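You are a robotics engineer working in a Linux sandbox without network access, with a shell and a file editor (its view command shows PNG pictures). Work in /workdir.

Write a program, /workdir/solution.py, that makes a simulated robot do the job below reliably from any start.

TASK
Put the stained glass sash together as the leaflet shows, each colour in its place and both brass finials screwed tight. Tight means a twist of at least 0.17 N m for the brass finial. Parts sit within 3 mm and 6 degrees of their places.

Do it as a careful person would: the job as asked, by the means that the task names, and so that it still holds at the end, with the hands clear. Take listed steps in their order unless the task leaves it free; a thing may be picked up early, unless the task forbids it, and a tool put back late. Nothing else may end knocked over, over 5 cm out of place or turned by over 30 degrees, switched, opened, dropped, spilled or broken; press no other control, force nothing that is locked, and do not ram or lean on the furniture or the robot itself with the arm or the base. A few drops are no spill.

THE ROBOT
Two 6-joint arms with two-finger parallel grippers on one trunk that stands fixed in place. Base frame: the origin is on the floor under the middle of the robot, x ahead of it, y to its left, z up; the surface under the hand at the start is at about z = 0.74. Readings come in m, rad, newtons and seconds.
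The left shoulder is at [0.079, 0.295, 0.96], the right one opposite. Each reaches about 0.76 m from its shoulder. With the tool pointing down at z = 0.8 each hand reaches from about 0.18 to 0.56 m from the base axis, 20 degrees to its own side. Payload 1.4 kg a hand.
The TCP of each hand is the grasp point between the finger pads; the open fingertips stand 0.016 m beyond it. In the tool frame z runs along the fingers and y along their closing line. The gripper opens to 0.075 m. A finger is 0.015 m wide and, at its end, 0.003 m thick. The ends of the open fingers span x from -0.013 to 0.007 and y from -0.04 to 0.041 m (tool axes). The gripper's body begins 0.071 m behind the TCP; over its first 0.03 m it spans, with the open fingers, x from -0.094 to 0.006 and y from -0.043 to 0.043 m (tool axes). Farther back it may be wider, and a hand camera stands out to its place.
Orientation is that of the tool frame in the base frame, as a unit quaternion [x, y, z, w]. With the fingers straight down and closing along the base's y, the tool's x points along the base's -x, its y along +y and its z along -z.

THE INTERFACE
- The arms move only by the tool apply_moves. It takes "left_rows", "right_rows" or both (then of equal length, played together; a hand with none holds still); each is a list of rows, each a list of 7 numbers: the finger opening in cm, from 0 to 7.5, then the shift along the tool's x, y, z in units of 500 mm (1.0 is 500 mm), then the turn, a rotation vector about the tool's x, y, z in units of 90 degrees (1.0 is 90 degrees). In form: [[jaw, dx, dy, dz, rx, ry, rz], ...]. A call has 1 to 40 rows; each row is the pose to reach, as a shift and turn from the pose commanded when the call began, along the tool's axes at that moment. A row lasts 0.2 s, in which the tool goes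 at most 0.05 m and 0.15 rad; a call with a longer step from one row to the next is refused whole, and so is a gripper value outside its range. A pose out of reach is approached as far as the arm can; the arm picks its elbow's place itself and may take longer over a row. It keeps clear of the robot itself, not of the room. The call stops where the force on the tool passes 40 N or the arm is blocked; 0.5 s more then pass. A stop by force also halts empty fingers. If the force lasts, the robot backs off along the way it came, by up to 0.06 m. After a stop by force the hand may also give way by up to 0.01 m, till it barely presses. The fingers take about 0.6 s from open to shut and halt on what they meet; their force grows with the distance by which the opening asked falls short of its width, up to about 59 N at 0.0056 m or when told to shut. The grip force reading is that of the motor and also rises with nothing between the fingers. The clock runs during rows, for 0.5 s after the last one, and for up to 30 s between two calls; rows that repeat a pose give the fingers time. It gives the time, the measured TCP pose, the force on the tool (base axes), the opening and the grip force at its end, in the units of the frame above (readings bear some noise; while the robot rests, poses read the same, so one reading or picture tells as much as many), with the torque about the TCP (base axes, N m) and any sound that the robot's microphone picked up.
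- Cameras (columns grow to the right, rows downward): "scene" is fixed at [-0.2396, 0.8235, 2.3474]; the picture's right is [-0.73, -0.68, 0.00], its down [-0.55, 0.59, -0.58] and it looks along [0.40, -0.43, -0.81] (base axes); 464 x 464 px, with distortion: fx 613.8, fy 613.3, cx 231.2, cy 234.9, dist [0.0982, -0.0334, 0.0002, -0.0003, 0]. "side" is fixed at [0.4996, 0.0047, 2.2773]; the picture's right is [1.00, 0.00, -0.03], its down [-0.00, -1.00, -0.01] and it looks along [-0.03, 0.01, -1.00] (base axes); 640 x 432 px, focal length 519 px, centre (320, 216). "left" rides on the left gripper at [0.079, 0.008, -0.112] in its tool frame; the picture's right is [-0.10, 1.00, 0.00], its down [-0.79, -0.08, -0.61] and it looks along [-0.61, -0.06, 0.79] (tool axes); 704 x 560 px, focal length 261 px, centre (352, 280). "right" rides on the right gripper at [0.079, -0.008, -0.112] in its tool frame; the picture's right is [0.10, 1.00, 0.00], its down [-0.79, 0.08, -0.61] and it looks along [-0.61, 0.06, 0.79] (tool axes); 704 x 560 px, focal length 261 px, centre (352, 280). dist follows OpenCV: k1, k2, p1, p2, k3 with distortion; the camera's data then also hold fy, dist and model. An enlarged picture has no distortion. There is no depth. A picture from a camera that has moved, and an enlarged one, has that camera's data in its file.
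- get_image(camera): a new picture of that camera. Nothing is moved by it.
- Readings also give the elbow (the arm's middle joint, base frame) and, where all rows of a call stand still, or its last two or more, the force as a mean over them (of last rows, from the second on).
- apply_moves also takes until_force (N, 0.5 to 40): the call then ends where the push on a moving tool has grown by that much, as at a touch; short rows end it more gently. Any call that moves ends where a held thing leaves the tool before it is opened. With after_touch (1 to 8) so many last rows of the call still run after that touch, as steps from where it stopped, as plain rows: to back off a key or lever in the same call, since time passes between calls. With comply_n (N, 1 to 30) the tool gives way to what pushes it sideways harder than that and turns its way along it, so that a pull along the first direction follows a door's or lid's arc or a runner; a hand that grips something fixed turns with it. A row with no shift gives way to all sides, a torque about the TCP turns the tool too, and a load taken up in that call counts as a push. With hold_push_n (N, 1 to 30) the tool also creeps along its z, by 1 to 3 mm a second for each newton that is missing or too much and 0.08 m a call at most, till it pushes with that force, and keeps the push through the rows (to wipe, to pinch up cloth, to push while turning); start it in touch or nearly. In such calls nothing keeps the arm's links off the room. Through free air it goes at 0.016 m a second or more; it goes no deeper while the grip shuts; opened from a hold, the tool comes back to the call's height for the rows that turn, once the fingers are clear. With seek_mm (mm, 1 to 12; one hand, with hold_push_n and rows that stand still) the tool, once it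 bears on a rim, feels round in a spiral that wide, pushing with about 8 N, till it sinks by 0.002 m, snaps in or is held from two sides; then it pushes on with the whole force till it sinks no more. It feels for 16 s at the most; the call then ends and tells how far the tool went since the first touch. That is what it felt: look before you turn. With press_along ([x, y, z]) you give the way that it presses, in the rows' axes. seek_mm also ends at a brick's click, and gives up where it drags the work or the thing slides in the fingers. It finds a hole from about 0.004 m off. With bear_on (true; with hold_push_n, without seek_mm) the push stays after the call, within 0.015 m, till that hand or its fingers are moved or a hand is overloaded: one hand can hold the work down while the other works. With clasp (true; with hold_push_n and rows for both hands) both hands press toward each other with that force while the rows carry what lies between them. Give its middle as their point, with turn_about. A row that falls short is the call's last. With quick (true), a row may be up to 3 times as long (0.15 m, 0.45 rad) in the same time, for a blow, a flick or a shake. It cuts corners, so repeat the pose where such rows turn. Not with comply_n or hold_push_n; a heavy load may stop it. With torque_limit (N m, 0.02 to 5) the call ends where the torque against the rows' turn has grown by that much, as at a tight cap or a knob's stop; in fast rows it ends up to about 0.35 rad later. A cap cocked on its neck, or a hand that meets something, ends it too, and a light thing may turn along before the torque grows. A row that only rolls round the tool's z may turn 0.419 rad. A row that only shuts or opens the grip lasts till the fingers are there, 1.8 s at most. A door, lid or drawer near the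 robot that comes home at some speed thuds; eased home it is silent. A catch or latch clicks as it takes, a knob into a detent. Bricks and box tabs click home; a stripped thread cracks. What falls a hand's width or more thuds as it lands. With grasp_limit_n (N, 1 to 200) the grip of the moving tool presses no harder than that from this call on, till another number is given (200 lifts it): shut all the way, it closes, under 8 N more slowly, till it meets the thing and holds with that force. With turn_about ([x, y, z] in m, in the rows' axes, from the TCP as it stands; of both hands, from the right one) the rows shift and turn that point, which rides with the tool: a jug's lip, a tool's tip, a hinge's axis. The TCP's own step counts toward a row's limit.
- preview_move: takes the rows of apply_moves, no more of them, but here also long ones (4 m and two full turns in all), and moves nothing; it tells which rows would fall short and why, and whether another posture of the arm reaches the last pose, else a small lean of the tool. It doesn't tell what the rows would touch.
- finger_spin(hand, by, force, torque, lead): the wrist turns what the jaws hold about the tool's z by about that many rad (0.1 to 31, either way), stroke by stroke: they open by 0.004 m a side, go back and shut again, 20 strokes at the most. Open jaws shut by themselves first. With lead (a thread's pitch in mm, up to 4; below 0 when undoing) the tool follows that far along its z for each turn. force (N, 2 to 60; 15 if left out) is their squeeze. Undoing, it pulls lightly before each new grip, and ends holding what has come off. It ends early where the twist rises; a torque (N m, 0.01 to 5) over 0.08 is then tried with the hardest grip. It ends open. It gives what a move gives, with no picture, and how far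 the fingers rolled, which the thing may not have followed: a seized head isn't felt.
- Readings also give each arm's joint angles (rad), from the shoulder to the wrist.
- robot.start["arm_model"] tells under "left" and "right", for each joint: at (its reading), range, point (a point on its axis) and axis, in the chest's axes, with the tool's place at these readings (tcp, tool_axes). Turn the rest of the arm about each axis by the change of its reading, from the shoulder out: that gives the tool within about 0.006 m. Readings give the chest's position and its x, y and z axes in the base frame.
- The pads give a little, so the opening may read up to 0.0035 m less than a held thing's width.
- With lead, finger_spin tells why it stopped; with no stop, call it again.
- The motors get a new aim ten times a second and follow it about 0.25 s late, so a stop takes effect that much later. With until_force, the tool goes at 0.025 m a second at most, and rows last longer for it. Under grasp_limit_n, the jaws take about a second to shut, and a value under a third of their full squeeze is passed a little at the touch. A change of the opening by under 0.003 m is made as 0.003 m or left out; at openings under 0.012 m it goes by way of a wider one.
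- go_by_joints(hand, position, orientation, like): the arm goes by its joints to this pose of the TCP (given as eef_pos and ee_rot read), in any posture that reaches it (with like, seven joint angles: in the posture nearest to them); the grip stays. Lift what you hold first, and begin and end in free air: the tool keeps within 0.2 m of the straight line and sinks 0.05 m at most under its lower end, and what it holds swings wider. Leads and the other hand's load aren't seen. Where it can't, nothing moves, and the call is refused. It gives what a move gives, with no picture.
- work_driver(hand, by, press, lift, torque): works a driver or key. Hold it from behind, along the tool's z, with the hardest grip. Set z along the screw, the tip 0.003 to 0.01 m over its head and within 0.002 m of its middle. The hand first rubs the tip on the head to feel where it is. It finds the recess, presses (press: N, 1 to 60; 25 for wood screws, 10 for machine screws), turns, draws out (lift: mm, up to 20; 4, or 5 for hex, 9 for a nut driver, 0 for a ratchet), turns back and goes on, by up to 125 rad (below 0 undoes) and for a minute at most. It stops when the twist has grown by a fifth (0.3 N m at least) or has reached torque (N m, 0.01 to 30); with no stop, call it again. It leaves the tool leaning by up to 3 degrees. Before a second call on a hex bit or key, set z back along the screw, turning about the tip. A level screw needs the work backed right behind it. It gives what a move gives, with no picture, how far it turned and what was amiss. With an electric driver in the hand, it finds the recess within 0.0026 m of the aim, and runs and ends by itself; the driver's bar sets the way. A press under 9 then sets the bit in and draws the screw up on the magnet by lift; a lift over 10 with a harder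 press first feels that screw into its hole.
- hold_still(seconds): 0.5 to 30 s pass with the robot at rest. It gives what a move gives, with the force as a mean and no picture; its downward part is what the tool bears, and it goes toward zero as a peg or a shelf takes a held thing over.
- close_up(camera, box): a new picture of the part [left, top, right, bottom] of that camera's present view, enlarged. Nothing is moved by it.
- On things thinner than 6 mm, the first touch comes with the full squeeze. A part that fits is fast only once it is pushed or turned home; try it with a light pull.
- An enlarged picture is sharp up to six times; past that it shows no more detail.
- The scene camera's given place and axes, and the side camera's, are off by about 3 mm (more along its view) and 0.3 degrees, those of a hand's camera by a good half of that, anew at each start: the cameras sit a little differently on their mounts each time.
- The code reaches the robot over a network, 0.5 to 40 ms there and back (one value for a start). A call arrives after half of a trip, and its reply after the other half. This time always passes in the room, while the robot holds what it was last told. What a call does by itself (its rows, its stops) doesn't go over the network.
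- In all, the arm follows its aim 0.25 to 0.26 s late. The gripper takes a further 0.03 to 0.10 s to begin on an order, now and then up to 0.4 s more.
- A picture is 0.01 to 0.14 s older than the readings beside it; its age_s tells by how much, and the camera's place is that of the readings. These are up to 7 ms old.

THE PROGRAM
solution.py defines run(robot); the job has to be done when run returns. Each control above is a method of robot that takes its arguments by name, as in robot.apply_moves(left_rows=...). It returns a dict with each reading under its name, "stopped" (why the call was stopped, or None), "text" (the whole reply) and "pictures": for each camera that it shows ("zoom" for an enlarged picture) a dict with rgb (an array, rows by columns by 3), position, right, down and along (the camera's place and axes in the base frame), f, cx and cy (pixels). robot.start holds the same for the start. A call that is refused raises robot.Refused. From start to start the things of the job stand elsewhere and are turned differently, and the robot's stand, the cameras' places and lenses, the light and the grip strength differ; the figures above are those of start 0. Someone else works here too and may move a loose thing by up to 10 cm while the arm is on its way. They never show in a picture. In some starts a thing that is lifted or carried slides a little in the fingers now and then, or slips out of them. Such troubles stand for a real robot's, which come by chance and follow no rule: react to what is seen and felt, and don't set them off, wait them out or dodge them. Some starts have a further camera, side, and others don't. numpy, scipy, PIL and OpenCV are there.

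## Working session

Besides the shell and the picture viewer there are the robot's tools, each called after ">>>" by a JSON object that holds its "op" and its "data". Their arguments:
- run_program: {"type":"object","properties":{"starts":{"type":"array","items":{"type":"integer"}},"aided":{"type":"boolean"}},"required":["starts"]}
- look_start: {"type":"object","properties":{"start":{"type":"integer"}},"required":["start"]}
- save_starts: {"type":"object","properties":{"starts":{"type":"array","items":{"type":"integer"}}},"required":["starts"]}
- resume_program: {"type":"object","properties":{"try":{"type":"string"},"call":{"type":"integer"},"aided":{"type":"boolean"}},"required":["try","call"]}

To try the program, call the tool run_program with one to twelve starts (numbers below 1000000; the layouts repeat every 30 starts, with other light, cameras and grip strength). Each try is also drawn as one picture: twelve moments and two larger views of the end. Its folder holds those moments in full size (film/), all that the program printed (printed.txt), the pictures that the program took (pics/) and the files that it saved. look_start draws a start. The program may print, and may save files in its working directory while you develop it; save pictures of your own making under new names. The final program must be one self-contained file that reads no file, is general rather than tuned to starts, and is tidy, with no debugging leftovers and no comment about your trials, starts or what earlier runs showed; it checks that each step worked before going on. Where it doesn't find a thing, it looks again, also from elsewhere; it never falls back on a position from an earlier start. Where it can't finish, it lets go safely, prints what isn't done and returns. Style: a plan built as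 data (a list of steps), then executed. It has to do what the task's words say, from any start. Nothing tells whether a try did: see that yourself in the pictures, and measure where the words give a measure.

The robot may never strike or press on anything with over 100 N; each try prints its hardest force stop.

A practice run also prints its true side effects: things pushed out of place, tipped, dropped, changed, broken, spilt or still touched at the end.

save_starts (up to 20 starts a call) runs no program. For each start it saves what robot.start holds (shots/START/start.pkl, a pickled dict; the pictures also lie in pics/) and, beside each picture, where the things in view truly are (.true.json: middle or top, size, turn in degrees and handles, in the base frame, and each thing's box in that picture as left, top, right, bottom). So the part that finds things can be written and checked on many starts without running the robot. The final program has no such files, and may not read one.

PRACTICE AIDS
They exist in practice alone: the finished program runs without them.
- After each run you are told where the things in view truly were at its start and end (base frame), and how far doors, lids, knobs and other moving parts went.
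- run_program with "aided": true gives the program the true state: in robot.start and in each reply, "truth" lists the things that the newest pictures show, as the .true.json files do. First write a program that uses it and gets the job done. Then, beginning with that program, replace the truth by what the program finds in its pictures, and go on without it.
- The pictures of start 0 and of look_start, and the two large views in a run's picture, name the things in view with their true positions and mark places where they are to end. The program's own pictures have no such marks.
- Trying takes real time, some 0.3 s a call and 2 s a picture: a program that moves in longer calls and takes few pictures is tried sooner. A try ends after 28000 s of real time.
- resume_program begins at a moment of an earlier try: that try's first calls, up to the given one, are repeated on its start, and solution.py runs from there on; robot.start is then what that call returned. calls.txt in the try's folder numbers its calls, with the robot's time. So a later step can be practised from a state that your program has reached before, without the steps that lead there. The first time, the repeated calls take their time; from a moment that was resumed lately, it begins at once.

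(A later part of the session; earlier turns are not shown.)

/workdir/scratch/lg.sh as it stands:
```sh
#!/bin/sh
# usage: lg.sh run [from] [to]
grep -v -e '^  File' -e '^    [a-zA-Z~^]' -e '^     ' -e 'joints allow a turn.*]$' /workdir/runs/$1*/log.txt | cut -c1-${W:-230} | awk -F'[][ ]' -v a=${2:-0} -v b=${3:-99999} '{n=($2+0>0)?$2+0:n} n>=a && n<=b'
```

>>> {"op": "run_program", "data": {"starts": [522,523,524,525,526,527,528,529,530,531,532,533]}}

```text
start 522: the program ran to its end; ended at 1580 s after 829 calls; force stops 0; side effects: none; picture: runs/045_start522/film.png
truly, at the start (base frame, m): sash frame middle [0.674, 0.068, 0.837], turned -18.0 degrees; upright bar middle [0.442, 0.526, 0.828], turned -98.0 degrees; upright bar middle [0.512, 0.517, 0.828], turned -98.0 degrees; blue pane middle [0.374, 0.383, 0.778], turned -97.0 degrees; red pane middle [0.573, -0.184, 0.778], turned -91.0 degrees; blue pane middle [0.453, -0.183, 0.778], turned -91.0 degrees; yellow pane middle [0.513, -0.184, 0.778], turned -91.0 degrees; green pane middle [0.493, 0.369, 0.778], turned -97.0 degrees; yellow pane middle [0.433, 0.376, 0.778], turned -97.0 degrees; cross bar middle [0.563, 0.227, 0.747], turned 172.0 degrees; cross bar middle [0.448, 0.055, 0.747], turned -40.0 degrees; cross bar middle [0.342, -0.218, 0.747], turned -8.0 degrees; head rail middle [0.445, -0.085, 0.75], turned 8.0 degrees; brass finial middle [0.358, 0.517, 0.752], turned 159.0 degrees; brass finial middle [0.313, -0.165, 0.752], turned 28.0 degrees; pane rack middle [0.433, 0.376, 0.75], turned -97.0 degrees
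truly, at the end (base frame, m): sash frame middle [0.36, 0.099, 0.837], turned 89.0 degrees; upright bar middle [0.36, 0.141, 0.831], turned 89.0 degrees; upright bar middle [0.359, 0.054, 0.831], turned 89.0 degrees; blue pane middle [0.36, 0.187, 0.798], turned -92.0 degrees; red pane middle [0.36, 0.098, 0.798], turned -91.0 degrees; blue pane middle [0.359, 0.011, 0.798], turned -89.0 degrees; yellow pane middle [0.358, -0.126, 0.778], turned -89.0 degrees; green pane middle [0.493, 0.369, 0.778], turned -97.0 degrees; yellow pane middle [0.433, 0.376, 0.778], turned -97.0 degrees; cross bar middle [0.36, 0.182, 0.864], turned 89.0 degrees; cross bar middle [0.36, 0.097, 0.834], turned 89.0 degrees; cross bar middle [0.359, 0.011, 0.834], turned 90.0 degrees; head rail middle [0.28, 0.542, 0.75], turned 90.0 degrees; brass finial middle [0.358, 0.517, 0.752], turned 159.0 degrees; brass finial middle [0.26, 0.049, 0.752], turned -5.0 degrees; pane rack middle [0.433, 0.376, 0.75], turned -97.0 degrees
done 9 of 19 troubles 7 ["Trouble('not found: cross bar')"]

start 523: the program ran to its end; ended at 1558 s after 914 calls; force stops 0; side effects: none; picture: runs/045_start523/film.png
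truly, at the start (base frame, m): sash frame middle [0.51, 0.035, 0.837], turned 98.0 degrees; upright bar middle [0.461, 0.429, 0.828], turned -104.0 degrees; upright bar middle [0.53, 0.412, 0.828], turned -104.0 degrees; blue pane middle [0.574, 0.281, 0.778], turned -82.0 degrees; red pane middle [0.553, -0.256, 0.778], turned -84.0 degrees; blue pane middle [0.434, -0.269, 0.778], turned -84.0 degrees; yellow pane middle [0.493, -0.262, 0.778], turned -84.0 degrees; green pane middle [0.692, 0.299, 0.778], turned -82.0 degrees; yellow pane middle [0.633, 0.29, 0.778], turned -82.0 degrees; cross bar middle [0.467, 0.277, 0.747], turned 123.0 degrees; cross bar middle [0.662, 0.125, 0.747], turned -93.0 degrees; cross bar middle [0.366, 0.057, 0.747], turned -77.0 degrees; head rail middle [0.305, 0.004, 0.75], turned -87.0 degrees; brass finial middle [0.322, 0.216, 0.752], turned 93.0 degrees; brass finial middle [0.616, -0.103, 0.752], turned -175.0 degrees; pane rack middle [0.493, -0.262, 0.75], turned -84.0 degrees
truly, at the end (base frame, m): sash frame middle [0.399, 0.002, 0.837], turned 90.0 degrees; upright bar middle [0.4, 0.046, 0.831], turned 90.0 degrees; upright bar middle [0.399, -0.041, 0.831], turned 90.0 degrees; blue pane middle [0.4, 0.09, 0.798], turned -91.0 degrees; red pane middle [0.4, 0.002, 0.798], turned 90.0 degrees; blue pane middle [0.399, -0.085, 0.798], turned -90.0 degrees; yellow pane middle [0.398, -0.085, 0.87], turned 90.0 degrees; green pane middle [0.399, 0.002, 0.87], turned -90.0 degrees; yellow pane middle [0.399, 0.09, 0.87], turned -90.0 degrees; cross bar middle [0.4, 0.09, 0.834], turned 90.0 degrees; cross bar middle [0.399, 0.002, 0.834], turned 90.0 degrees; cross bar middle [0.399, -0.086, 0.834], turned -90.0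 degrees; head rail middle [0.399, 0.002, 0.913], turned -91.0 degrees; brass finial middle [0.4, 0.138, 0.939], turned 142.0 degrees; brass finial middle [0.398, -0.134, 0.939], turned -75.0 degrees; mullion block middle [0.495, 0.42, 0.751], turned -104.0 degrees
done 19 of 19 troubles 0 []

start 524: the program ran to its end; ended at 1598 s after 913 calls; force stops 0; side effects: none; picture: runs/045_start524/film.png
truly, at the start (base frame, m): sash frame middle [0.567, 0.036, 0.837], turned -76.0 degrees; upright bar middle [0.362, 0.41, 0.828], turned -69.0 degrees; upright bar middle [0.428, 0.435, 0.828], turned -69.0 degrees; blue pane middle [0.52, 0.306, 0.778], turned -84.0 degrees; red pane middle [0.564, -0.227, 0.778], turned -76.0 degrees; blue pane middle [0.447, -0.257, 0.778], turned -76.0 degrees; yellow pane middle [0.506, -0.242, 0.778], turned -76.0 degrees; green pane middle [0.639, 0.32, 0.778], turned -84.0 degrees; yellow pane middle [0.58, 0.313, 0.778], turned -84.0 degrees; cross bar middle [0.431, -0.026, 0.747], turned -77.0 degrees; cross bar middle [0.32, -0.228, 0.747], turned -171.0 degrees; cross bar middle [0.445, 0.13, 0.747], turned 105.0 degrees; head rail middle [0.286, 0.306, 0.75], turned 90.0 degrees; brass finial middle [0.518, 0.457, 0.752], turned 107.0 degrees; brass finial middle [0.372, -0.335, 0.752], turned 46.0 degrees; pane rack middle [0.506, -0.242, 0.75], turned -76.0 degrees
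truly, at the end (base frame, m): sash frame middle [0.345, 0.0, 0.837], turned -91.0 degrees; upright bar middle [0.344, -0.044, 0.831], turned -91.0 degrees; upright bar middle [0.346, 0.043, 0.831], turned 89.0 degrees; blue pane middle [0.346, 0.087, 0.798], turned -91.0 degrees; red pane middle [0.345, -0.001, 0.798], turned 89.0 degrees; blue pane middle [0.343, -0.087, 0.798], turned 89.0 degrees; yellow pane middle [0.343, -0.088, 0.87], turned -91.0 degrees; green pane middle [0.344, 0.0, 0.87], turned -91.0 degrees; yellow pane middle [0.347, 0.087, 0.87], turned -91.0 degrees; cross bar middle [0.345, -0.001, 0.834], turned -91.0 degrees; cross bar middle [0.344, -0.088, 0.834], turned -91.0 degrees; cross bar middle [0.347, 0.087, 0.834], turned 89.0 degrees; head rail middle [0.345, -0.001, 0.913], turned 89.0 degrees; brass finial middle [0.348, 0.136, 0.939], turned 116.0 degrees; brass finial middle [0.342, -0.136, 0.939], turned -126.0 degrees; mullion block middle [0.395, 0.423, 0.751], turned -69.0 degrees
done 19 of 19 troubles 0 []

start 525: the program ran to its end; ended at 1701 s after 965 calls; force stops 0; side effects: none; picture: runs/045_start525/film.png
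truly, at the start (base frame, m): sash frame middle [0.661, 0.074, 0.837], turned -166.0 degrees; upright bar middle [0.51, 0.373, 0.828], turned -120.0 degrees; upright bar middle [0.571, 0.338, 0.828], turned -120.0 degrees; blue pane middle [0.471, 0.23, 0.778], turned -99.0 degrees; red pane middle [0.595, -0.309, 0.778], turned -112.0 degrees; blue pane middle [0.484, -0.265, 0.778], turned -112.0 degrees; yellow pane middle [0.54, -0.287, 0.778], turned -112.0 degrees; green pane middle [0.589, 0.212, 0.778], turned -99.0 degrees; yellow pane middle [0.53, 0.221, 0.778], turned -99.0 degrees; cross bar middle [0.479, -0.158, 0.747], turned 133.0 degrees; cross bar middle [0.346, 0.173, 0.747], turned 62.0 degrees; cross bar middle [0.714, -0.057, 0.747], turned -91.0 degrees; head rail middle [0.336, -0.041, 0.75], turned -96.0 degrees; brass finial middle [0.393, 0.271, 0.752], turned 111.0 degrees; brass finial middle [0.548, -0.13, 0.752], turned -109.0 degrees; mullion block middle [0.541, 0.356, 0.751], turned -120.0 degrees
truly, at the end (base frame, m): sash frame middle [0.37, -0.076, 0.837], turned -91.0 degrees; upright bar middle [0.37, -0.032, 0.831], turned 89.0 degrees; upright bar middle [0.369, -0.119, 0.831], turned 89.0 degrees; blue pane middle [0.371, 0.012, 0.798], turned 88.0 degrees; red pane middle [0.37, -0.076, 0.798], turned -91.0 degrees; blue pane middle [0.368, -0.163, 0.798], turned -90.0 degrees; yellow pane middle [0.368, -0.163, 0.87], turned -91.0 degrees; yellow pane middle [0.372, 0.012, 0.87], turned 89.0 degrees; cross bar middle [0.369, -0.076, 0.834], turned -92.0 degrees; cross bar middle [0.371, 0.012, 0.834], turned 89.0 degrees; cross bar middle [0.368, -0.163, 0.834], turned 90.0 degrees; head rail middle [0.369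, -0.076, 0.913], turned -91.0 degrees; brass finial middle [0.373, 0.06, 0.939], turned 146.0 degrees; brass finial middle [0.367, -0.212, 0.939], turned -113.0 degrees
done 19 of 19 troubles 1 ["69:the cross bar isn't where it was"]

start 526: the program ran to its end; ended at 1528 s after 884 calls; force stops 0; side effects: none; picture: runs/045_start526/film.png
truly, at the start (base frame, m): sash frame middle [0.539, -0.016, 0.837], turned -79.0 degrees; upright bar middle [0.41, 0.362, 0.828], turned -99.0 degrees; upright bar middle [0.479, 0.352, 0.828], turned -99.0 degrees; blue pane middle [0.474, 0.229, 0.778], turned -94.0 degrees; red pane middle [0.485, -0.297, 0.778], turned -62.0 degrees; blue pane middle [0.379, -0.354, 0.778], turned -62.0 degrees; yellow pane middle [0.432, -0.325, 0.778], turned -62.0 degrees; green pane middle [0.594, 0.222, 0.778], turned -94.0 degrees; yellow pane middle [0.534, 0.225, 0.778], turned -94.0 degrees; cross bar middle [0.657, 0.271, 0.747], turned 87.0 degrees; cross bar middle [0.35, 0.253, 0.747], turned -29.0 degrees; cross bar middle [0.295, -0.304, 0.747], turned -105.0 degrees; head rail middle [0.397, 0.02, 0.75], turned 92.0 degrees; brass finial middle [0.33, 0.183, 0.752], turned 83.0 degrees; brass finial middle [0.321, -0.146, 0.752], turned 36.0 degrees; mullion block middle [0.445, 0.357, 0.751], turned -99.0 degrees
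truly, at the end (base frame, m): sash frame middle [0.362, -0.013, 0.837], turned -80.0 degrees; upright bar middle [0.355, 0.03, 0.831], turned 100.0 degrees; upright bar middle [0.37, -0.056, 0.831], turned 100.0 degrees; blue pane middle [0.347, 0.073, 0.798], turned -80.0 degrees; red pane middle [0.362, -0.013, 0.798], turned 100.0 degrees; blue pane middle [0.378, -0.099, 0.798], turned 100.0 degrees; yellow pane middle [0.377, -0.099, 0.87], turned 100.0 degrees; green pane middle [0.362, -0.013, 0.87], turned -80.0 degrees; yellow pane middle [0.347, 0.073, 0.87], turned 100.0 degrees; cross bar middle [0.347, 0.074, 0.834], turned 100.0 degrees; cross bar middle [0.363, -0.013, 0.834], turned -80.0 degrees; cross bar middle [0.377, -0.098, 0.834], turned -80.0 degrees; head rail middle [0.362, -0.012, 0.913], turned 100.0 degrees; brass finial middle [0.386, -0.147, 0.939], turned 142.0 degrees; brass finial middle [0.339, 0.121, 0.939], turned 137.0 degrees; mullion block middle [0.447, 0.356, 0.751], turned -100.0 degrees
done 19 of 19 troubles 0 []

start 527: the program ran to its end; ended at 1627 s after 938 calls; force stops 0; side effects: none; picture: runs/045_start527/film.png
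truly, at the start (base frame, m): sash frame middle [0.48, 0.0, 0.837], turned -90.0 degrees; upright bar middle [0.279, 0.266, 0.828], turned -60.0 degrees; upright bar middle [0.339, 0.302, 0.828], turned -60.0 degrees; blue pane middle [0.435, 0.281, 0.778], turned -105.0 degrees; red pane middle [0.416, -0.267, 0.778], turned -77.0 degrees; blue pane middle [0.299, -0.295, 0.778], turned -77.0 degrees; yellow pane middle [0.358, -0.281, 0.778], turned -77.0 degrees; green pane middle [0.551, 0.25, 0.778], turned -105.0 degrees; yellow pane middle [0.493, 0.266, 0.778], turned -105.0 degrees; cross bar middle [0.41, -0.016, 0.747], turned 77.0 degrees; cross bar middle [0.555, -0.099, 0.747], turned 89.0 degrees; cross bar middle [0.547, 0.011, 0.747], turned 92.0 degrees; head rail middle [0.311, -0.038, 0.75], turned 86.0 degrees; brass finial middle [0.665, 0.017, 0.752], turned -167.0 degrees; brass finial middle [0.401, -0.176, 0.752], turned -130.0 degrees; pane rack middle [0.358, -0.281, 0.75], turned -77.0 degrees
truly, at the end (base frame, m): sash frame middle [0.327, 0.012, 0.837], turned -100.0 degrees; upright bar middle [0.319, -0.031, 0.831], turned -100.0 degrees; upright bar middle [0.335, 0.055, 0.831], turned -100.0 degrees; blue pane middle [0.342, 0.099, 0.798], turned 81.0 degrees; red pane middle [0.326, 0.013, 0.798], turned -100.0 degrees; blue pane middle [0.311, -0.074, 0.798], turned 79.0 degrees; yellow pane middle [0.311, -0.074, 0.87], turned -100.0 degrees; green pane middle [0.327, 0.012, 0.87], turned 80.0 degrees; yellow pane middle [0.342, 0.098, 0.87], turned 80.0 degrees; cross bar middle [0.327, 0.012, 0.834], turned 80.0 degrees; cross bar middle [0.312, -0.074, 0.834], turned 80.0 degrees; cross bar middle [0.342, 0.099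, 0.834], turned 80.0 degrees; head rail middle [0.326, 0.013, 0.913], turned 80.0 degrees; brass finial middle [0.303, -0.122, 0.939], turned -62.0 degrees; brass finial middle [0.351, 0.146, 0.939], turned 166.0 degrees; mullion block middle [0.309, 0.284, 0.751], turned -60.0 degrees
done 19 of 19 troubles 0 []

start 528: the program ran to its end; ended at 1694 s after 965 calls; force stops 0; side effects: none; picture: runs/045_start528/film.png
truly, at the start (base frame, m): sash frame middle [0.505, 0.145, 0.837], turned 155.0 degrees; upright bar middle [0.446, 0.438, 0.828], turned -108.0 degrees; upright bar middle [0.513, 0.416, 0.828], turned -108.0 degrees; blue pane middle [0.489, 0.317, 0.778], turned -91.0 degrees; red pane middle [0.402, -0.248, 0.778], turned -108.0 degrees; blue pane middle [0.288, -0.211, 0.778], turned -108.0 degrees; yellow pane middle [0.345, -0.229, 0.778], turned -108.0 degrees; green pane middle [0.609, 0.314, 0.778], turned -91.0 degrees; yellow pane middle [0.549, 0.316, 0.778], turned -91.0 degrees; cross bar middle [0.514, 0.001, 0.747], turned -4.0 degrees; cross bar middle [0.29, 0.292, 0.747], turned -129.0 degrees; cross bar middle [0.48, -0.105, 0.747], turned 25.0 degrees; head rail middle [0.286, 0.029, 0.75], turned -91.0 degrees; brass finial middle [0.398, 0.323, 0.752], turned -152.0 degrees; brass finial middle [0.582, -0.076, 0.752], turned 107.0 degrees; pane rack middle [0.345, -0.229, 0.75], turned -108.0 degrees
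truly, at the end (base frame, m): sash frame middle [0.373, 0.036, 0.837], turned 89.0 degrees; upright bar middle [0.374, 0.08, 0.831], turned 89.0 degrees; upright bar middle [0.373, -0.008, 0.831], turned 89.0 degrees; blue pane middle [0.374, 0.123, 0.798], turned 90.0 degrees; red pane middle [0.374, 0.036, 0.798], turned -91.0 degrees; blue pane middle [0.372, -0.052, 0.798], turned -92.0 degrees; yellow pane middle [0.371, -0.051, 0.87], turned -91.0 degrees; green pane middle [0.373, 0.036, 0.87], turned 89.0 degrees; yellow pane middle [0.374, 0.123, 0.87], turned 90.0 degrees; cross bar middle [0.372, -0.052, 0.834], turned 88.0 degrees; cross bar middle [0.374, 0.123, 0.834], turned 90.0 degrees; cross bar middle [0.374, 0.036, 0.834], turned 89.0 degrees; head rail middle [0.373, 0.036, 0.913], turned 89.0 degrees; brass finial middle [0.375, 0.172, 0.939], turned 89.0 degrees; brass finial middle [0.371, -0.1, 0.939], turned -170.0 degrees; mullion block middle [0.478, 0.426, 0.751], turned -108.0 degrees
done 19 of 19 troubles 1 ['104:the left hand was stopped: stopped in row 20 (left hand): th']

start 529: the program ran to its end; ended at 1563 s after 967 calls; force stops 0; side effects: none; picture: runs/045_start529/film.png
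truly, at the start (base frame, m): sash frame middle [0.479, 0.014, 0.837], turned -93.0 degrees; upright bar middle [0.323, 0.304, 0.828], turned -57.0 degrees; upright bar middle [0.382, 0.341, 0.828], turned -57.0 degrees; blue pane middle [0.47, 0.246, 0.778], turned -82.0 degrees; red pane middle [0.551, -0.29, 0.778], turned -87.0 degrees; blue pane middle [0.431, -0.296, 0.778], turned -87.0 degrees; yellow pane middle [0.491, -0.293, 0.778], turned -87.0 degrees; green pane middle [0.589, 0.262, 0.778], turned -82.0 degrees; yellow pane middle [0.53, 0.254, 0.778], turned -82.0 degrees; cross bar middle [0.563, -0.152, 0.747], turned 92.0 degrees; cross bar middle [0.381, -0.046, 0.747], turned -82.0 degrees; cross bar middle [0.251, -0.019, 0.747], turned -90.0 degrees; head rail middle [0.319, 0.019, 0.75], turned -84.0 degrees; brass finial middle [0.619, 0.36, 0.752], turned 106.0 degrees; brass finial middle [0.363, -0.195, 0.752], turned -41.0 degrees; mullion block middle [0.352, 0.323, 0.751], turned -57.0 degrees
truly, at the end (base frame, m): sash frame middle [0.359, 0.042, 0.837], turned -81.0 degrees; upright bar middle [0.366, -0.001, 0.831], turned -81.0 degrees; upright bar middle [0.351, 0.085, 0.831], turned -80.0 degrees; blue pane middle [0.345, 0.128, 0.798], turned -81.0 degrees; red pane middle [0.358, 0.042, 0.798], turned -80.0 degrees; blue pane middle [0.373, -0.045, 0.798], turned -81.0 degrees; yellow pane middle [0.372, -0.043, 0.87], turned -80.0 degrees; green pane middle [0.358, 0.042, 0.87], turned 99.0 degrees; yellow pane middle [0.344, 0.128, 0.87], turned 99.0 degrees; cross bar middle [0.358, 0.042, 0.834], turned 99.0 degrees; cross bar middle [0.373, -0.045, 0.834], turned -81.0 degrees; cross bar middle [0.345, 0.128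, 0.834], turned -81.0 degrees; head rail middle [0.358, 0.042, 0.913], turned -81.0 degrees; brass finial middle [0.337, 0.176, 0.939], turned -118.0 degrees; brass finial middle [0.381, -0.092, 0.939], turned -145.0 degrees; mullion block middle [0.352, 0.322, 0.751], turned -57.0 degrees
done 19 of 19 troubles 0 []

start 530: the program ran to its end; ended at 1780 s after 1055 calls; force stops 0; side effects: none; picture: runs/045_start530/film.png
truly, at the start (base frame, m): sash frame middle [0.614, 0.023, 0.837], turned -159.0 degrees; upright bar middle [0.53, 0.374, 0.828], turned -96.0 degrees; upright bar middle [0.6, 0.366, 0.828], turned -96.0 degrees; blue pane middle [0.491, 0.202, 0.778], turned -100.0 degrees; red pane middle [0.59, -0.315, 0.778], turned -90.0 degrees; blue pane middle [0.47, -0.315, 0.778], turned -90.0 degrees; yellow pane middle [0.53, -0.315, 0.778], turned -90.0 degrees; green pane middle [0.609, 0.18, 0.778], turned -100.0 degrees; yellow pane middle [0.55, 0.191, 0.778], turned -100.0 degrees; cross bar middle [0.326, 0.181, 0.747], turned -93.0 degrees; cross bar middle [0.538, -0.149, 0.747], turned 6.0 degrees; cross bar middle [0.626, -0.409, 0.747], turned 33.0 degrees; head rail middle [0.322, -0.059, 0.75], turned 80.0 degrees; brass finial middle [0.389, 0.217, 0.752], turned -126.0 degrees; brass finial middle [0.668, -0.297, 0.752], turned -74.0 degrees; pane rack middle [0.53, -0.315, 0.75], turned -90.0 degrees
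truly, at the end (base frame, m): sash frame middle [0.39, -0.053, 0.837], turned -100.0 degrees; upright bar middle [0.398, -0.01, 0.831], turned 81.0 degrees; upright bar middle [0.383, -0.096, 0.831], turned -100.0 degrees; blue pane middle [0.404, 0.034, 0.798], turned -99.0 degrees; red pane middle [0.39, -0.053, 0.798], turned 80.0 degrees; blue pane middle [0.376, -0.139, 0.798], turned 80.0 degrees; yellow pane middle [0.375, -0.138, 0.87], turned 80.0 degrees; green pane middle [0.391, -0.053, 0.87], turned -100.0 degrees; yellow pane middle [0.405, 0.033, 0.87], turned -100.0 degrees; cross bar middle [0.405, 0.034, 0.834], turned -99.0 degrees; cross bar middle [0.39, -0.053, 0.834], turned 80.0 degrees; cross bar middle [0.376, -0.14, 0.834], turned 80.0 degrees; head rail middle [0.39, -0.053, 0.913], turned 80.0 degrees; brass finial middle [0.413, 0.081, 0.939], turned -124.0 degrees; brass finial middle [0.367, -0.187, 0.939], turned -160.0 degrees
done 19 of 19 troubles 1 ["42:the cross bar isn't where it was"]

start 531: the program ran to its end; ended at 1673 s after 985 calls; force stops 0; side effects: none; picture: runs/045_start531/film.png
truly, at the start (base frame, m): sash frame middle [0.597, 0.034, 0.837], turned 145.0 degrees; upright bar middle [0.358, 0.386, 0.828], turned -74.0 degrees; upright bar middle [0.425, 0.405, 0.828], turned -74.0 degrees; blue pane middle [0.382, 0.243, 0.778], turned -88.0 degrees; red pane middle [0.487, -0.238, 0.778], turned -73.0 degrees; blue pane middle [0.372, -0.273, 0.778], turned -73.0 degrees; yellow pane middle [0.43, -0.256, 0.778], turned -73.0 degrees; green pane middle [0.502, 0.246, 0.778], turned -88.0 degrees; yellow pane middle [0.442, 0.245, 0.778], turned -88.0 degrees; cross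 bar middle [0.608, 0.253, 0.747], turned -97.0 degrees; cross bar middle [0.382, 0.153, 0.747], turned 33.0 degrees; cross bar middle [0.319, -0.132, 0.747], turned 88.0 degrees; head rail middle [0.275, 0.091, 0.75], turned 95.0 degrees; brass finial middle [0.251, 0.29, 0.752], turned 169.0 degrees; brass finial middle [0.583, -0.312, 0.752], turned 178.0 degrees; pane rack middle [0.442, 0.245, 0.75], turned -88.0 degrees
truly, at the end (base frame, m): sash frame middle [0.377, 0.002, 0.837], turned 90.0 degrees; upright bar middle [0.376, -0.042, 0.831], turned -90.0 degrees; upright bar middle [0.377, 0.046, 0.831], turned -90.0 degrees; blue pane middle [0.377, 0.09, 0.798], turned -90.0 degrees; red pane middle [0.377, 0.002, 0.798], turned 90.0 degrees; blue pane middle [0.377, -0.086, 0.798], turned 90.0 degrees; yellow pane middle [0.376, -0.085, 0.87], turned -90.0 degrees; green pane middle [0.376, 0.002, 0.87], turned -90.0 degrees; yellow pane middle [0.376, 0.089, 0.87], turned -90.0 degrees; cross bar middle [0.377, 0.09, 0.834], turned -90.0 degrees; cross bar middle [0.377, -0.085, 0.834], turned 90.0 degrees; cross bar middle [0.377, 0.002, 0.834], turned 90.0 degrees; head rail middle [0.376, 0.003, 0.913], turned 90.0 degrees; brass finial middle [0.377, 0.138, 0.939], turned -84.0 degrees; brass finial middle [0.376, -0.134, 0.939], turned -87.0 degrees; mullion block middle [0.391, 0.395, 0.751], turned -74.0 degrees
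done 19 of 19 troubles 2 ['786:the right hand was stopped: stopped in row 5 (right hand): t']

start 532: the program ran to its end; ended at 1702 s after 1027 calls; force stops 0; side effects: none; picture: runs/045_start532/film.png
truly, at the start (base frame, m): sash frame middle [0.603, -0.065, 0.837], turned -6.0 degrees; upright bar middle [0.439, 0.362, 0.828], turned -86.0 degrees; upright bar middle [0.509, 0.367, 0.828], turned -86.0 degrees; blue pane middle [0.411, 0.234, 0.778], turned -109.0 degrees; red pane middle [0.471, -0.27, 0.778], turned -72.0 degrees; blue pane middle [0.357, -0.307, 0.778], turned -72.0 degrees; yellow pane middle [0.414, -0.289, 0.778], turned -72.0 degrees; green pane middle [0.525, 0.195, 0.778], turned -109.0 degrees; yellow pane middle [0.468, 0.215, 0.778], turned -109.0 degrees; cross bar middle [0.262, 0.317, 0.747], turned 96.0 degrees; cross bar middle [0.6, 0.088, 0.747], turned -116.0 degrees; cross bar middle [0.502, -0.152, 0.747], turned -11.0 degrees; head rail middle [0.346, -0.046, 0.75], turned 107.0 degrees; brass finial middle [0.273, 0.241, 0.752], turned 114.0 degrees; brass finial middle [0.337, -0.392, 0.752], turned 88.0 degrees; mullion block middle [0.474, 0.364, 0.751], turned -86.0 degrees
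truly, at the end (base frame, m): sash frame middle [0.371, -0.024, 0.837], turned -90.0 degrees; upright bar middle [0.371, -0.068, 0.831], turned 90.0 degrees; upright bar middle [0.372, 0.02, 0.831], turned 89.0 degrees; blue pane middle [0.371, 0.064, 0.798], turned -91.0 degrees; red pane middle [0.371, -0.024, 0.798], turned 90.0 degrees; blue pane middle [0.371, -0.112, 0.798], turned 90.0 degrees; yellow pane middle [0.371, -0.112, 0.87], turned -91.0 degrees; green pane middle [0.372, -0.024, 0.87], turned 90.0 degrees; yellow pane middle [0.373, 0.063, 0.87], turned 90.0 degrees; cross bar middle [0.371, -0.024, 0.834], turned -90.0 degrees; cross bar middle [0.371, 0.063, 0.834], turned -91.0 degrees; cross bar middle [0.371, -0.112, 0.834], turned 90.0 degrees; head rail middle [0.371, -0.025, 0.913], turned -91.0 degrees; brass finial middle [0.372, 0.112, 0.939], turned 145.0 degrees; brass finial middle [0.37, -0.16, 0.939], turned -126.0 degrees; mullion block middle [0.474, 0.364, 0.751], turned -86.0 degrees
done 19 of 19 troubles 1 ["570:the yellow pane doesn't go in"]

start 533: the program ran to its end; ended at 1745 s after 1022 calls; force stops 0; side effects: none; picture: runs/045_start533/film.png
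truly, at the start (base frame, m): sash frame middle [0.652, 0.006, 0.837], turned 140.0 degrees; upright bar middle [0.449, 0.374, 0.828], turned -82.0 degrees; upright bar middle [0.519, 0.385, 0.828], turned -82.0 degrees; blue pane middle [0.374, 0.236, 0.778], turned -105.0 degrees; red pane middle [0.509, -0.285, 0.778], turned -73.0 degrees; blue pane middle [0.395, -0.32, 0.778], turned -73.0 degrees; yellow pane middle [0.452, -0.303, 0.778], turned -73.0 degrees; green pane middle [0.491, 0.205, 0.778], turned -105.0 degrees; yellow pane middle [0.433, 0.22, 0.778], turned -105.0 degrees; cross bar middle [0.355, 0.405, 0.747], turned -47.0 degrees; cross bar middle [0.415, -0.175, 0.747], turned -14.0 degrees; cross bar middle [0.665, -0.203, 0.747], turned 104.0 degrees; head rail middle [0.303, -0.192, 0.75], turned 82.0 degrees; brass finial middle [0.694, 0.252, 0.752], turned -58.0 degrees; brass finial middle [0.528, -0.185, 0.752], turned 36.0 degrees; pane rack middle [0.452, -0.303, 0.75], turned -73.0 degrees
truly, at the end (base frame, m): sash frame middle [0.387, -0.05, 0.837], turned 90.0 degrees; upright bar middle [0.388, -0.094, 0.831], turned 90.0 degrees; upright bar middle [0.388, -0.006, 0.831], turned 90.0 degrees; blue pane middle [0.388, 0.037, 0.798], turned 91.0 degrees; red pane middle [0.388, -0.049, 0.798], turned 90.0 degrees; blue pane middle [0.387, -0.138, 0.798], turned -90.0 degrees; yellow pane middle [0.388, -0.138, 0.87], turned -90.0 degrees; green pane middle [0.388, -0.05, 0.87], turned 90.0 degrees; yellow pane middle [0.388, 0.038, 0.87], turned -90.0 degrees; cross bar middle [0.388, -0.049, 0.834], turned -90.0 degrees; cross bar middle [0.387, 0.038, 0.834], turned 91.0 degrees; cross bar middle [0.387, -0.138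, 0.834], turned -90.0 degrees; head rail middle [0.387, -0.05, 0.913], turned 90.0 degrees; brass finial middle [0.387, 0.086, 0.939], turned -146.0 degrees; brass finial middle [0.387, -0.186, 0.939], turned -168.0 degrees; mullion block middle [0.484, 0.379, 0.751], turned -82.0 degrees
done 19 of 19 troubles 0 []
```

```bash
cd /workdir; grep -A1 '###' runs/045_start*/log.txt | cut -c1-230 | head -70
```

```text
runs/045_start522/log.txt:[78 140s w376] ### Couldn't bring the frame and the parts in reach yet: the finial isn't where it was.
runs/045_start522/log.txt-[78 140s w376]     at prepare > carry > take > locate
--
runs/045_start522/log.txt:[587 1029s w1926] ### Couldn't set in the cross bar at 87.4 mm yet: the cross bar doesn't sit in its place.
runs/045_start522/log.txt-[587 1029s w1926]     at install
--
runs/045_start522/log.txt:[593 1074s w1999] ### Couldn't set in the cross bar at 87.4 mm yet: the cross bar stands a little elsewhere.
runs/045_start522/log.txt-[593 1074s w1999]     at install > transfer > take
--
runs/045_start522/log.txt:[598 1092s w2039] ### Couldn't set in the cross bar at 87.4 mm yet: the cross bar isn't where it was.
runs/045_start522/log.txt-[598 1092s w2039]     at install > locate
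--
runs/045_start522/log.txt:[674 1275s w2278] ### Couldn't set in the cross bar at 87.4 mm yet: not found: cross bar.
runs/045_start522/log.txt-[674 1275s w2278]     at recover > look_round
--
runs/045_start522/log.txt:[743 1408s w2441] ### Couldn't set in the cross bar at 87.4 mm yet: not found: cross bar.
runs/045_start522/log.txt-[743 1408s w2441]     at recover > look_round
--
runs/045_start522/log.txt:[829 1580s w2664] ### Couldn't set in the cross bar at 87.4 mm yet: not found: cross bar.
runs/045_start522/log.txt-[829 1580s w2664]     at recover > look_round
--
runs/045_start525/log.txt:[69 144s w510] ### Couldn't bring the frame and the parts in reach yet: the cross bar isn't where it was.
runs/045_start525/log.txt-[69 144s w510]     at prepare > carry > set_down > locate
--
runs/045_start528/log.txt:[104 191s w472] ### Couldn't set in the upright at -43.7 mm yet: the left hand was stopped: stopped in row 20 (left hand): the held thing left the tool; the commanded pose is now the measured one.
runs/045_start528/log.txt-[104 191s w472]     at install > transfer > insert > travel > follow > send
--
runs/045_start530/log.txt:[42 76s w309] ### Couldn't bring the frame and the parts in reach yet: the cross bar isn't where it was.
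runs/045_start530/log.txt-[42 76s w309]     at prepare > carry > take > locate
--
runs/045_start531/log.txt:[591 899s w1737] ### Couldn't put on the finial at -136 mm yet: the finial isn't where it was.
runs/045_start531/log.txt-[591 899s w1737]     at install > transfer > take > locate
--
runs/045_start531/log.txt:[786 1296s w2424] ### Couldn't put on the finial at 136 mm yet: the right hand was stopped: stopped in row 5 (right hand): the held thing left the tool; the commanded pose is now the measured one.
runs/045_start531/log.txt-[786 1296s w2424]     at install > transfer > insert > travel > follow > send
--
runs/045_start532/log.txt:[570 912s w1859] ### Couldn't set in the yellow pane at -87.4 mm yet: the yellow pane doesn't go in.
runs/045_start532/log.txt-[570 912s w1859]     at install > transfer > insert
```

View /workdir/runs/045_start522/film.png

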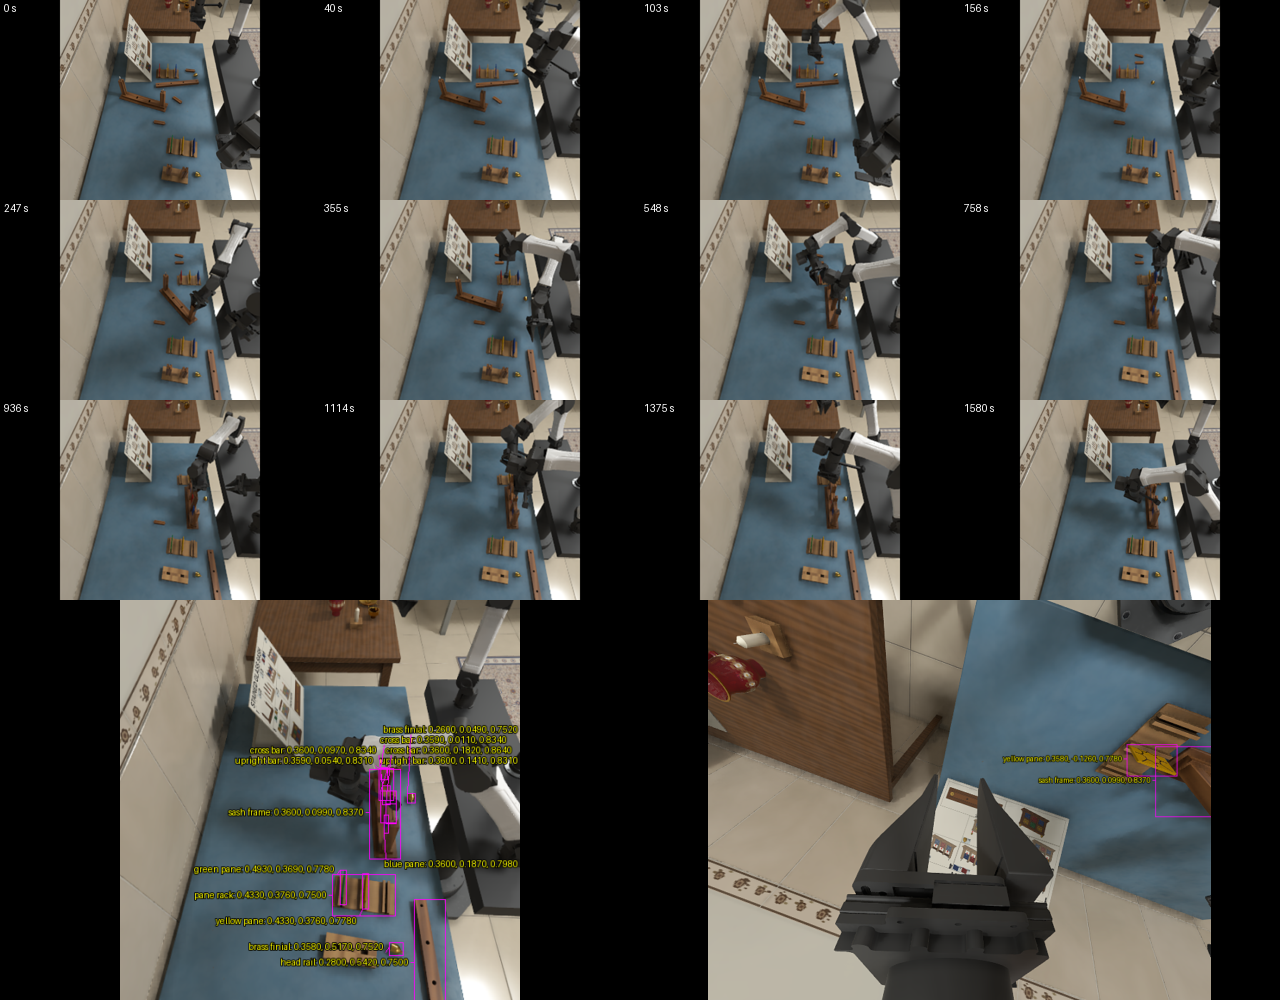

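```bash
cd /workdir; W=260 sh scratch/lg.sh 045_start522 560 606 | head -70; ls runs/045_start522/pics | awk -F_ '$1>=575 && $1<=604' | grep png | tr '\n' ' '; ls runs/045_start522 | tr '\n' ' '
```

```text
[560 980s w1803]   look lr cross bar 0.45/0.44/0.45/0.44/0.45/0.31/0.08 d[ 0.  -0.  -0.  -0.1 -0.2  0. ]; frame 0.59/0.60/0.59/0.60/0.60/0.60/0.59 d[-0.1 -0.2  0.   0.   0.  -0.2]
[561 989s w1810]   settle 1 [ -0.55  -1.19 -10.85] -> [ 0.11 -0.59 -0.57] [-0.16  0.03  0.06]
[564 992s w1814]   enter False (0.6 0.1 79.9) (0.6 0.1 79.9) (0.6 0.1 79.9) (0.6 0.1 79.9) (0.3 -0.4 76.6) (0.8 -0.6 76.0) (0.6 -0.8 75.2) [-0.3 -0.1  0.1]
[567 992s w1823]   look lr cross bar 0.43/0.43/0.44/0.43/0.44/0.08/0.03 d[ 0.2  0.   0.1  0.  -1.  -0.1]; frame 0.59/0.59/0.58/0.59/0.58/0.58/0.57 d[-0.2 -0.1  0.   0.   0.  -0. ]
[568 1000s w1830]   settle 1 [ 0.48 -0.97 -2.29] -> [-0.5  -0.51  0.66] [-0.32  0.07 -0.01]
[576 1005s w1851]   look lr cross bar 0.42/0.42/0.41/0.42/0.41/0.05/0.02 d[ 0.2 -0.   0.1 -0.2 -2.3  0.1]; frame 0.58/0.58/0.59/0.58/0.58/0.59/0.44 d[-0.  -0.2 -0.   0.   0.   0. ]
[580 1014s w1880]   look lr cross bar 0.44/0.45/0.31/0.45/0.45/0.46/0.01 d[ 0.2  0.  -0.3 -0.1 -1.  -0.1]; frame 0.60/0.58/0.40/0.60/0.57/0.58/0.49 d[-0.2  0.2  0.  -0.   0.  -0. ]
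[580 1014s w1880]   enter True (0.5 -0.5 78.6) (0.5 -0.5 78.6) (0.5 -0.5 78.6) (0.5 -0.5 78.6) (0.5 -0.7 75.5) (0.5 -0.7 73.3) (0.6 -0.7 72.6) (0.5 -0.7 71.5) (0.3 -0.5 71.6) (0.2 -0.7 71.0) P(0.7 -0.5 71.6) P(-6.8 6.6 64.7) [ 1.2 -1.6 -0.4]
[581 1023s w1898]   lower True G(-4.2 1.3 30.0) [ 0.2  0.2 -0.3]
[587 1029s w1926]   look lr cross bar 0.22/0.23/0.23/0.25/0.23/0.21/0.23/0.23/0.04/0.05/0.41/0.40/0.41/0.41/0.39/0.43/0.46/0.06/0.05 d[-2.1 -0.  49.   0.2  0.7 -0.5]
[587 1029s w1926] ### Couldn't set in the cross bar at 87.4 mm yet: the cross bar doesn't sit in its place.
[587 1029s w1926]     at install
[590 1046s w1968]   look lr cross bar 0.16/0.01/0.01/0.18/0.19/0.18/0.19/0.02/0.03/0.03/0.34/0.04/0.07/0.35/0.07/0.36/0.36/0.07/0.07 d[-2.6  0.7 35.4 -0.5 -0.2  0.1]
[590 1046s w1968] take cross bar left hand grasp [   9.   -0.   23. -178.    0.   23.]  at [35.7 18.2 91.8]
[593 1074s w1999]   look l cross bar 0.25/0.26/0.28/0.27/0.29/0.32/0.22/0.27/0.24/0.20/0.14/0.16/0.20/0.17/0.13/0.32/0.33/0.27/0.20 d[-0.6 -2.1 31.9  0.   3.4 -2.7]
[593 1074s w1999] ### Couldn't set in the cross bar at 87.4 mm yet: the cross bar stands a little elsewhere.
[593 1074s w1999]     at install > transfer > take
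[598 1092s w2038]   LOST lr cross bar 0.12/0.11/0.11/0.09/0.10/0.04/0.17/0.17/0.05/0.09/0.07/0.13/0.03/0.15/0.10/0.06/0.10/0.21/0.05 d[ 0.  0. -0.  0.  0.  0.]
[598 1092s w2039] ### Couldn't set in the cross bar at 87.4 mm yet: the cross bar isn't where it was.
[598 1092s w2039]     at install > locate
[602 1116s w2057]   look lr frame 0.65 d[ 0.7  0.1 -0.   0.   0.  -0.1]
[605 1118s w2084]   LOST lr cross bar 0.18/0.12/0.09/0.09/0.07/0.04/0.14/0.16/0.04/0.11/0.14/0.10/0.03/0.15/0.11/0.07/0.12/0.06/0.05 d[ 0.  0. -0.  0.  0.  0.]
577_zoom.png 578_zoom.png 589_zoom.png 590_zoom.png 596_zoom.png 597_zoom.png 600_zoom.png 602_zoom.png calls.txt fail_0078.pkl fail_0587.pkl fail_0593.pkl fail_0598.pkl fail_0674.pkl fail_0743.pkl film film.png h0631_0.jpg h0672_0.jpg h0672_1.jpg h0684_0.jpg h0684_1.jpg h0698_0.jpg h0698_1.jpg h0739_0.jpg h0739_1.jpg h0778_0.jpg h0778_1.jpg loc_0078.pkl loc_0082.pkl loc_0598.pkl loc_0605.pkl log.txt o0078_0.jpg o0082_0.jpg o0082_1.jpg o0598_0.jpg o0598_1.jpg o0605_0.jpg o0605_1.jpg p0086.jpg p0087.jpg p0088.jpg p0089.jpg p0090.jpg p0091.jpg p0095.jpg p0609.jpg p0610.jpg p0611.jpg p0612.jpg p0613.jpg p0623.jpg p0624.jpg p0625.jpg p0626.jpg p0637.jpg p0638.jpg p0639.jpg p0640.jpg p0641.jpg p0642.jpg p0665.jpg p0666.jpg p0677.jpg p0678.jpg p0690.jpg p0691.jpg p0692.jpg p0704.jpg p0705.jpg p0721.jpg p0722.jpg p0723.jpg p0724.jpg p0727.jpg p0728.jpg p0733.jpg p0742.jpg p0743.jpg p0747.jpg p0748.jpg p0749.jpg p0750.jpg p0751.jpg p0752.jpg p0753.jpg p0754.jpg p0762.jpg p0763.jpg p0764.jpg p0765.jpg p0766.jpg p0769.jpg p0770.jpg p0771.jpg p0772.jpg p0784.jpg p0785.jpg p0786.jpg p0787.jpg p0788.jpg p0789.jpg p0790.jpg p0791.jpg p0794.jpg p0795.jpg p0796.jpg p0810.jpg p0811.jpg p0814.jpg p0821.jpg pics printed.txt solution.py state_0000.pkl state_0030.pkl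 state_0217.pkl state_0250.pkl state_0286.pkl state_0362.pkl state_0411.pkl state_0467.pkl state_0509.pkl state_0545.pkl v0003.jpg v0018.jpg v0020.jpg v0022.jpg v0024.jpg v0026.jpg v0028.jpg v0030.jpg v0085.jpg v0093.jpg v0608.jpg v0616.jpg v0617.jpg v0620.jpg v0622.jpg v0629.jpg v0630.jpg v0634.jpg v0636.jpg v0644.jpg v0647.jpg v0649.jpg v0651.jpg v0654.jpg v0656.jpg v0658.jpg v0660.jpg v0662.jpg v0664.jpg v0669.jpg v0670.jpg v0674.jpg v0676.jpg v0681.jpg v0682.jpg v0687.jpg v0689.jpg v0695.jpg v0696.jpg v0701.jpg v0703.jpg v0707.jpg v0709.jpg v0711.jpg v0713.jpg v0716.jpg v0718.jpg v0720.jpg v0726.jpg v0730.jpg v0732.jpg v0736.jpg v0737.jpg v0741.jpg v0746.jpg v0757.jpg v0758.jpg v0761.jpg v0768.jpg v0775.jpg v0776.jpg v0781.jpg v0783.jpg v0793.jpg v0798.jpg v0800.jpg v0802.jpg v0805.jpg v0807.jpg v0809.jpg v0813.jpg v0816.jpg v0817.jpg v0820.jpg v0823.jpg v0826.jpg v0827.jpg v0829.jpg 
```

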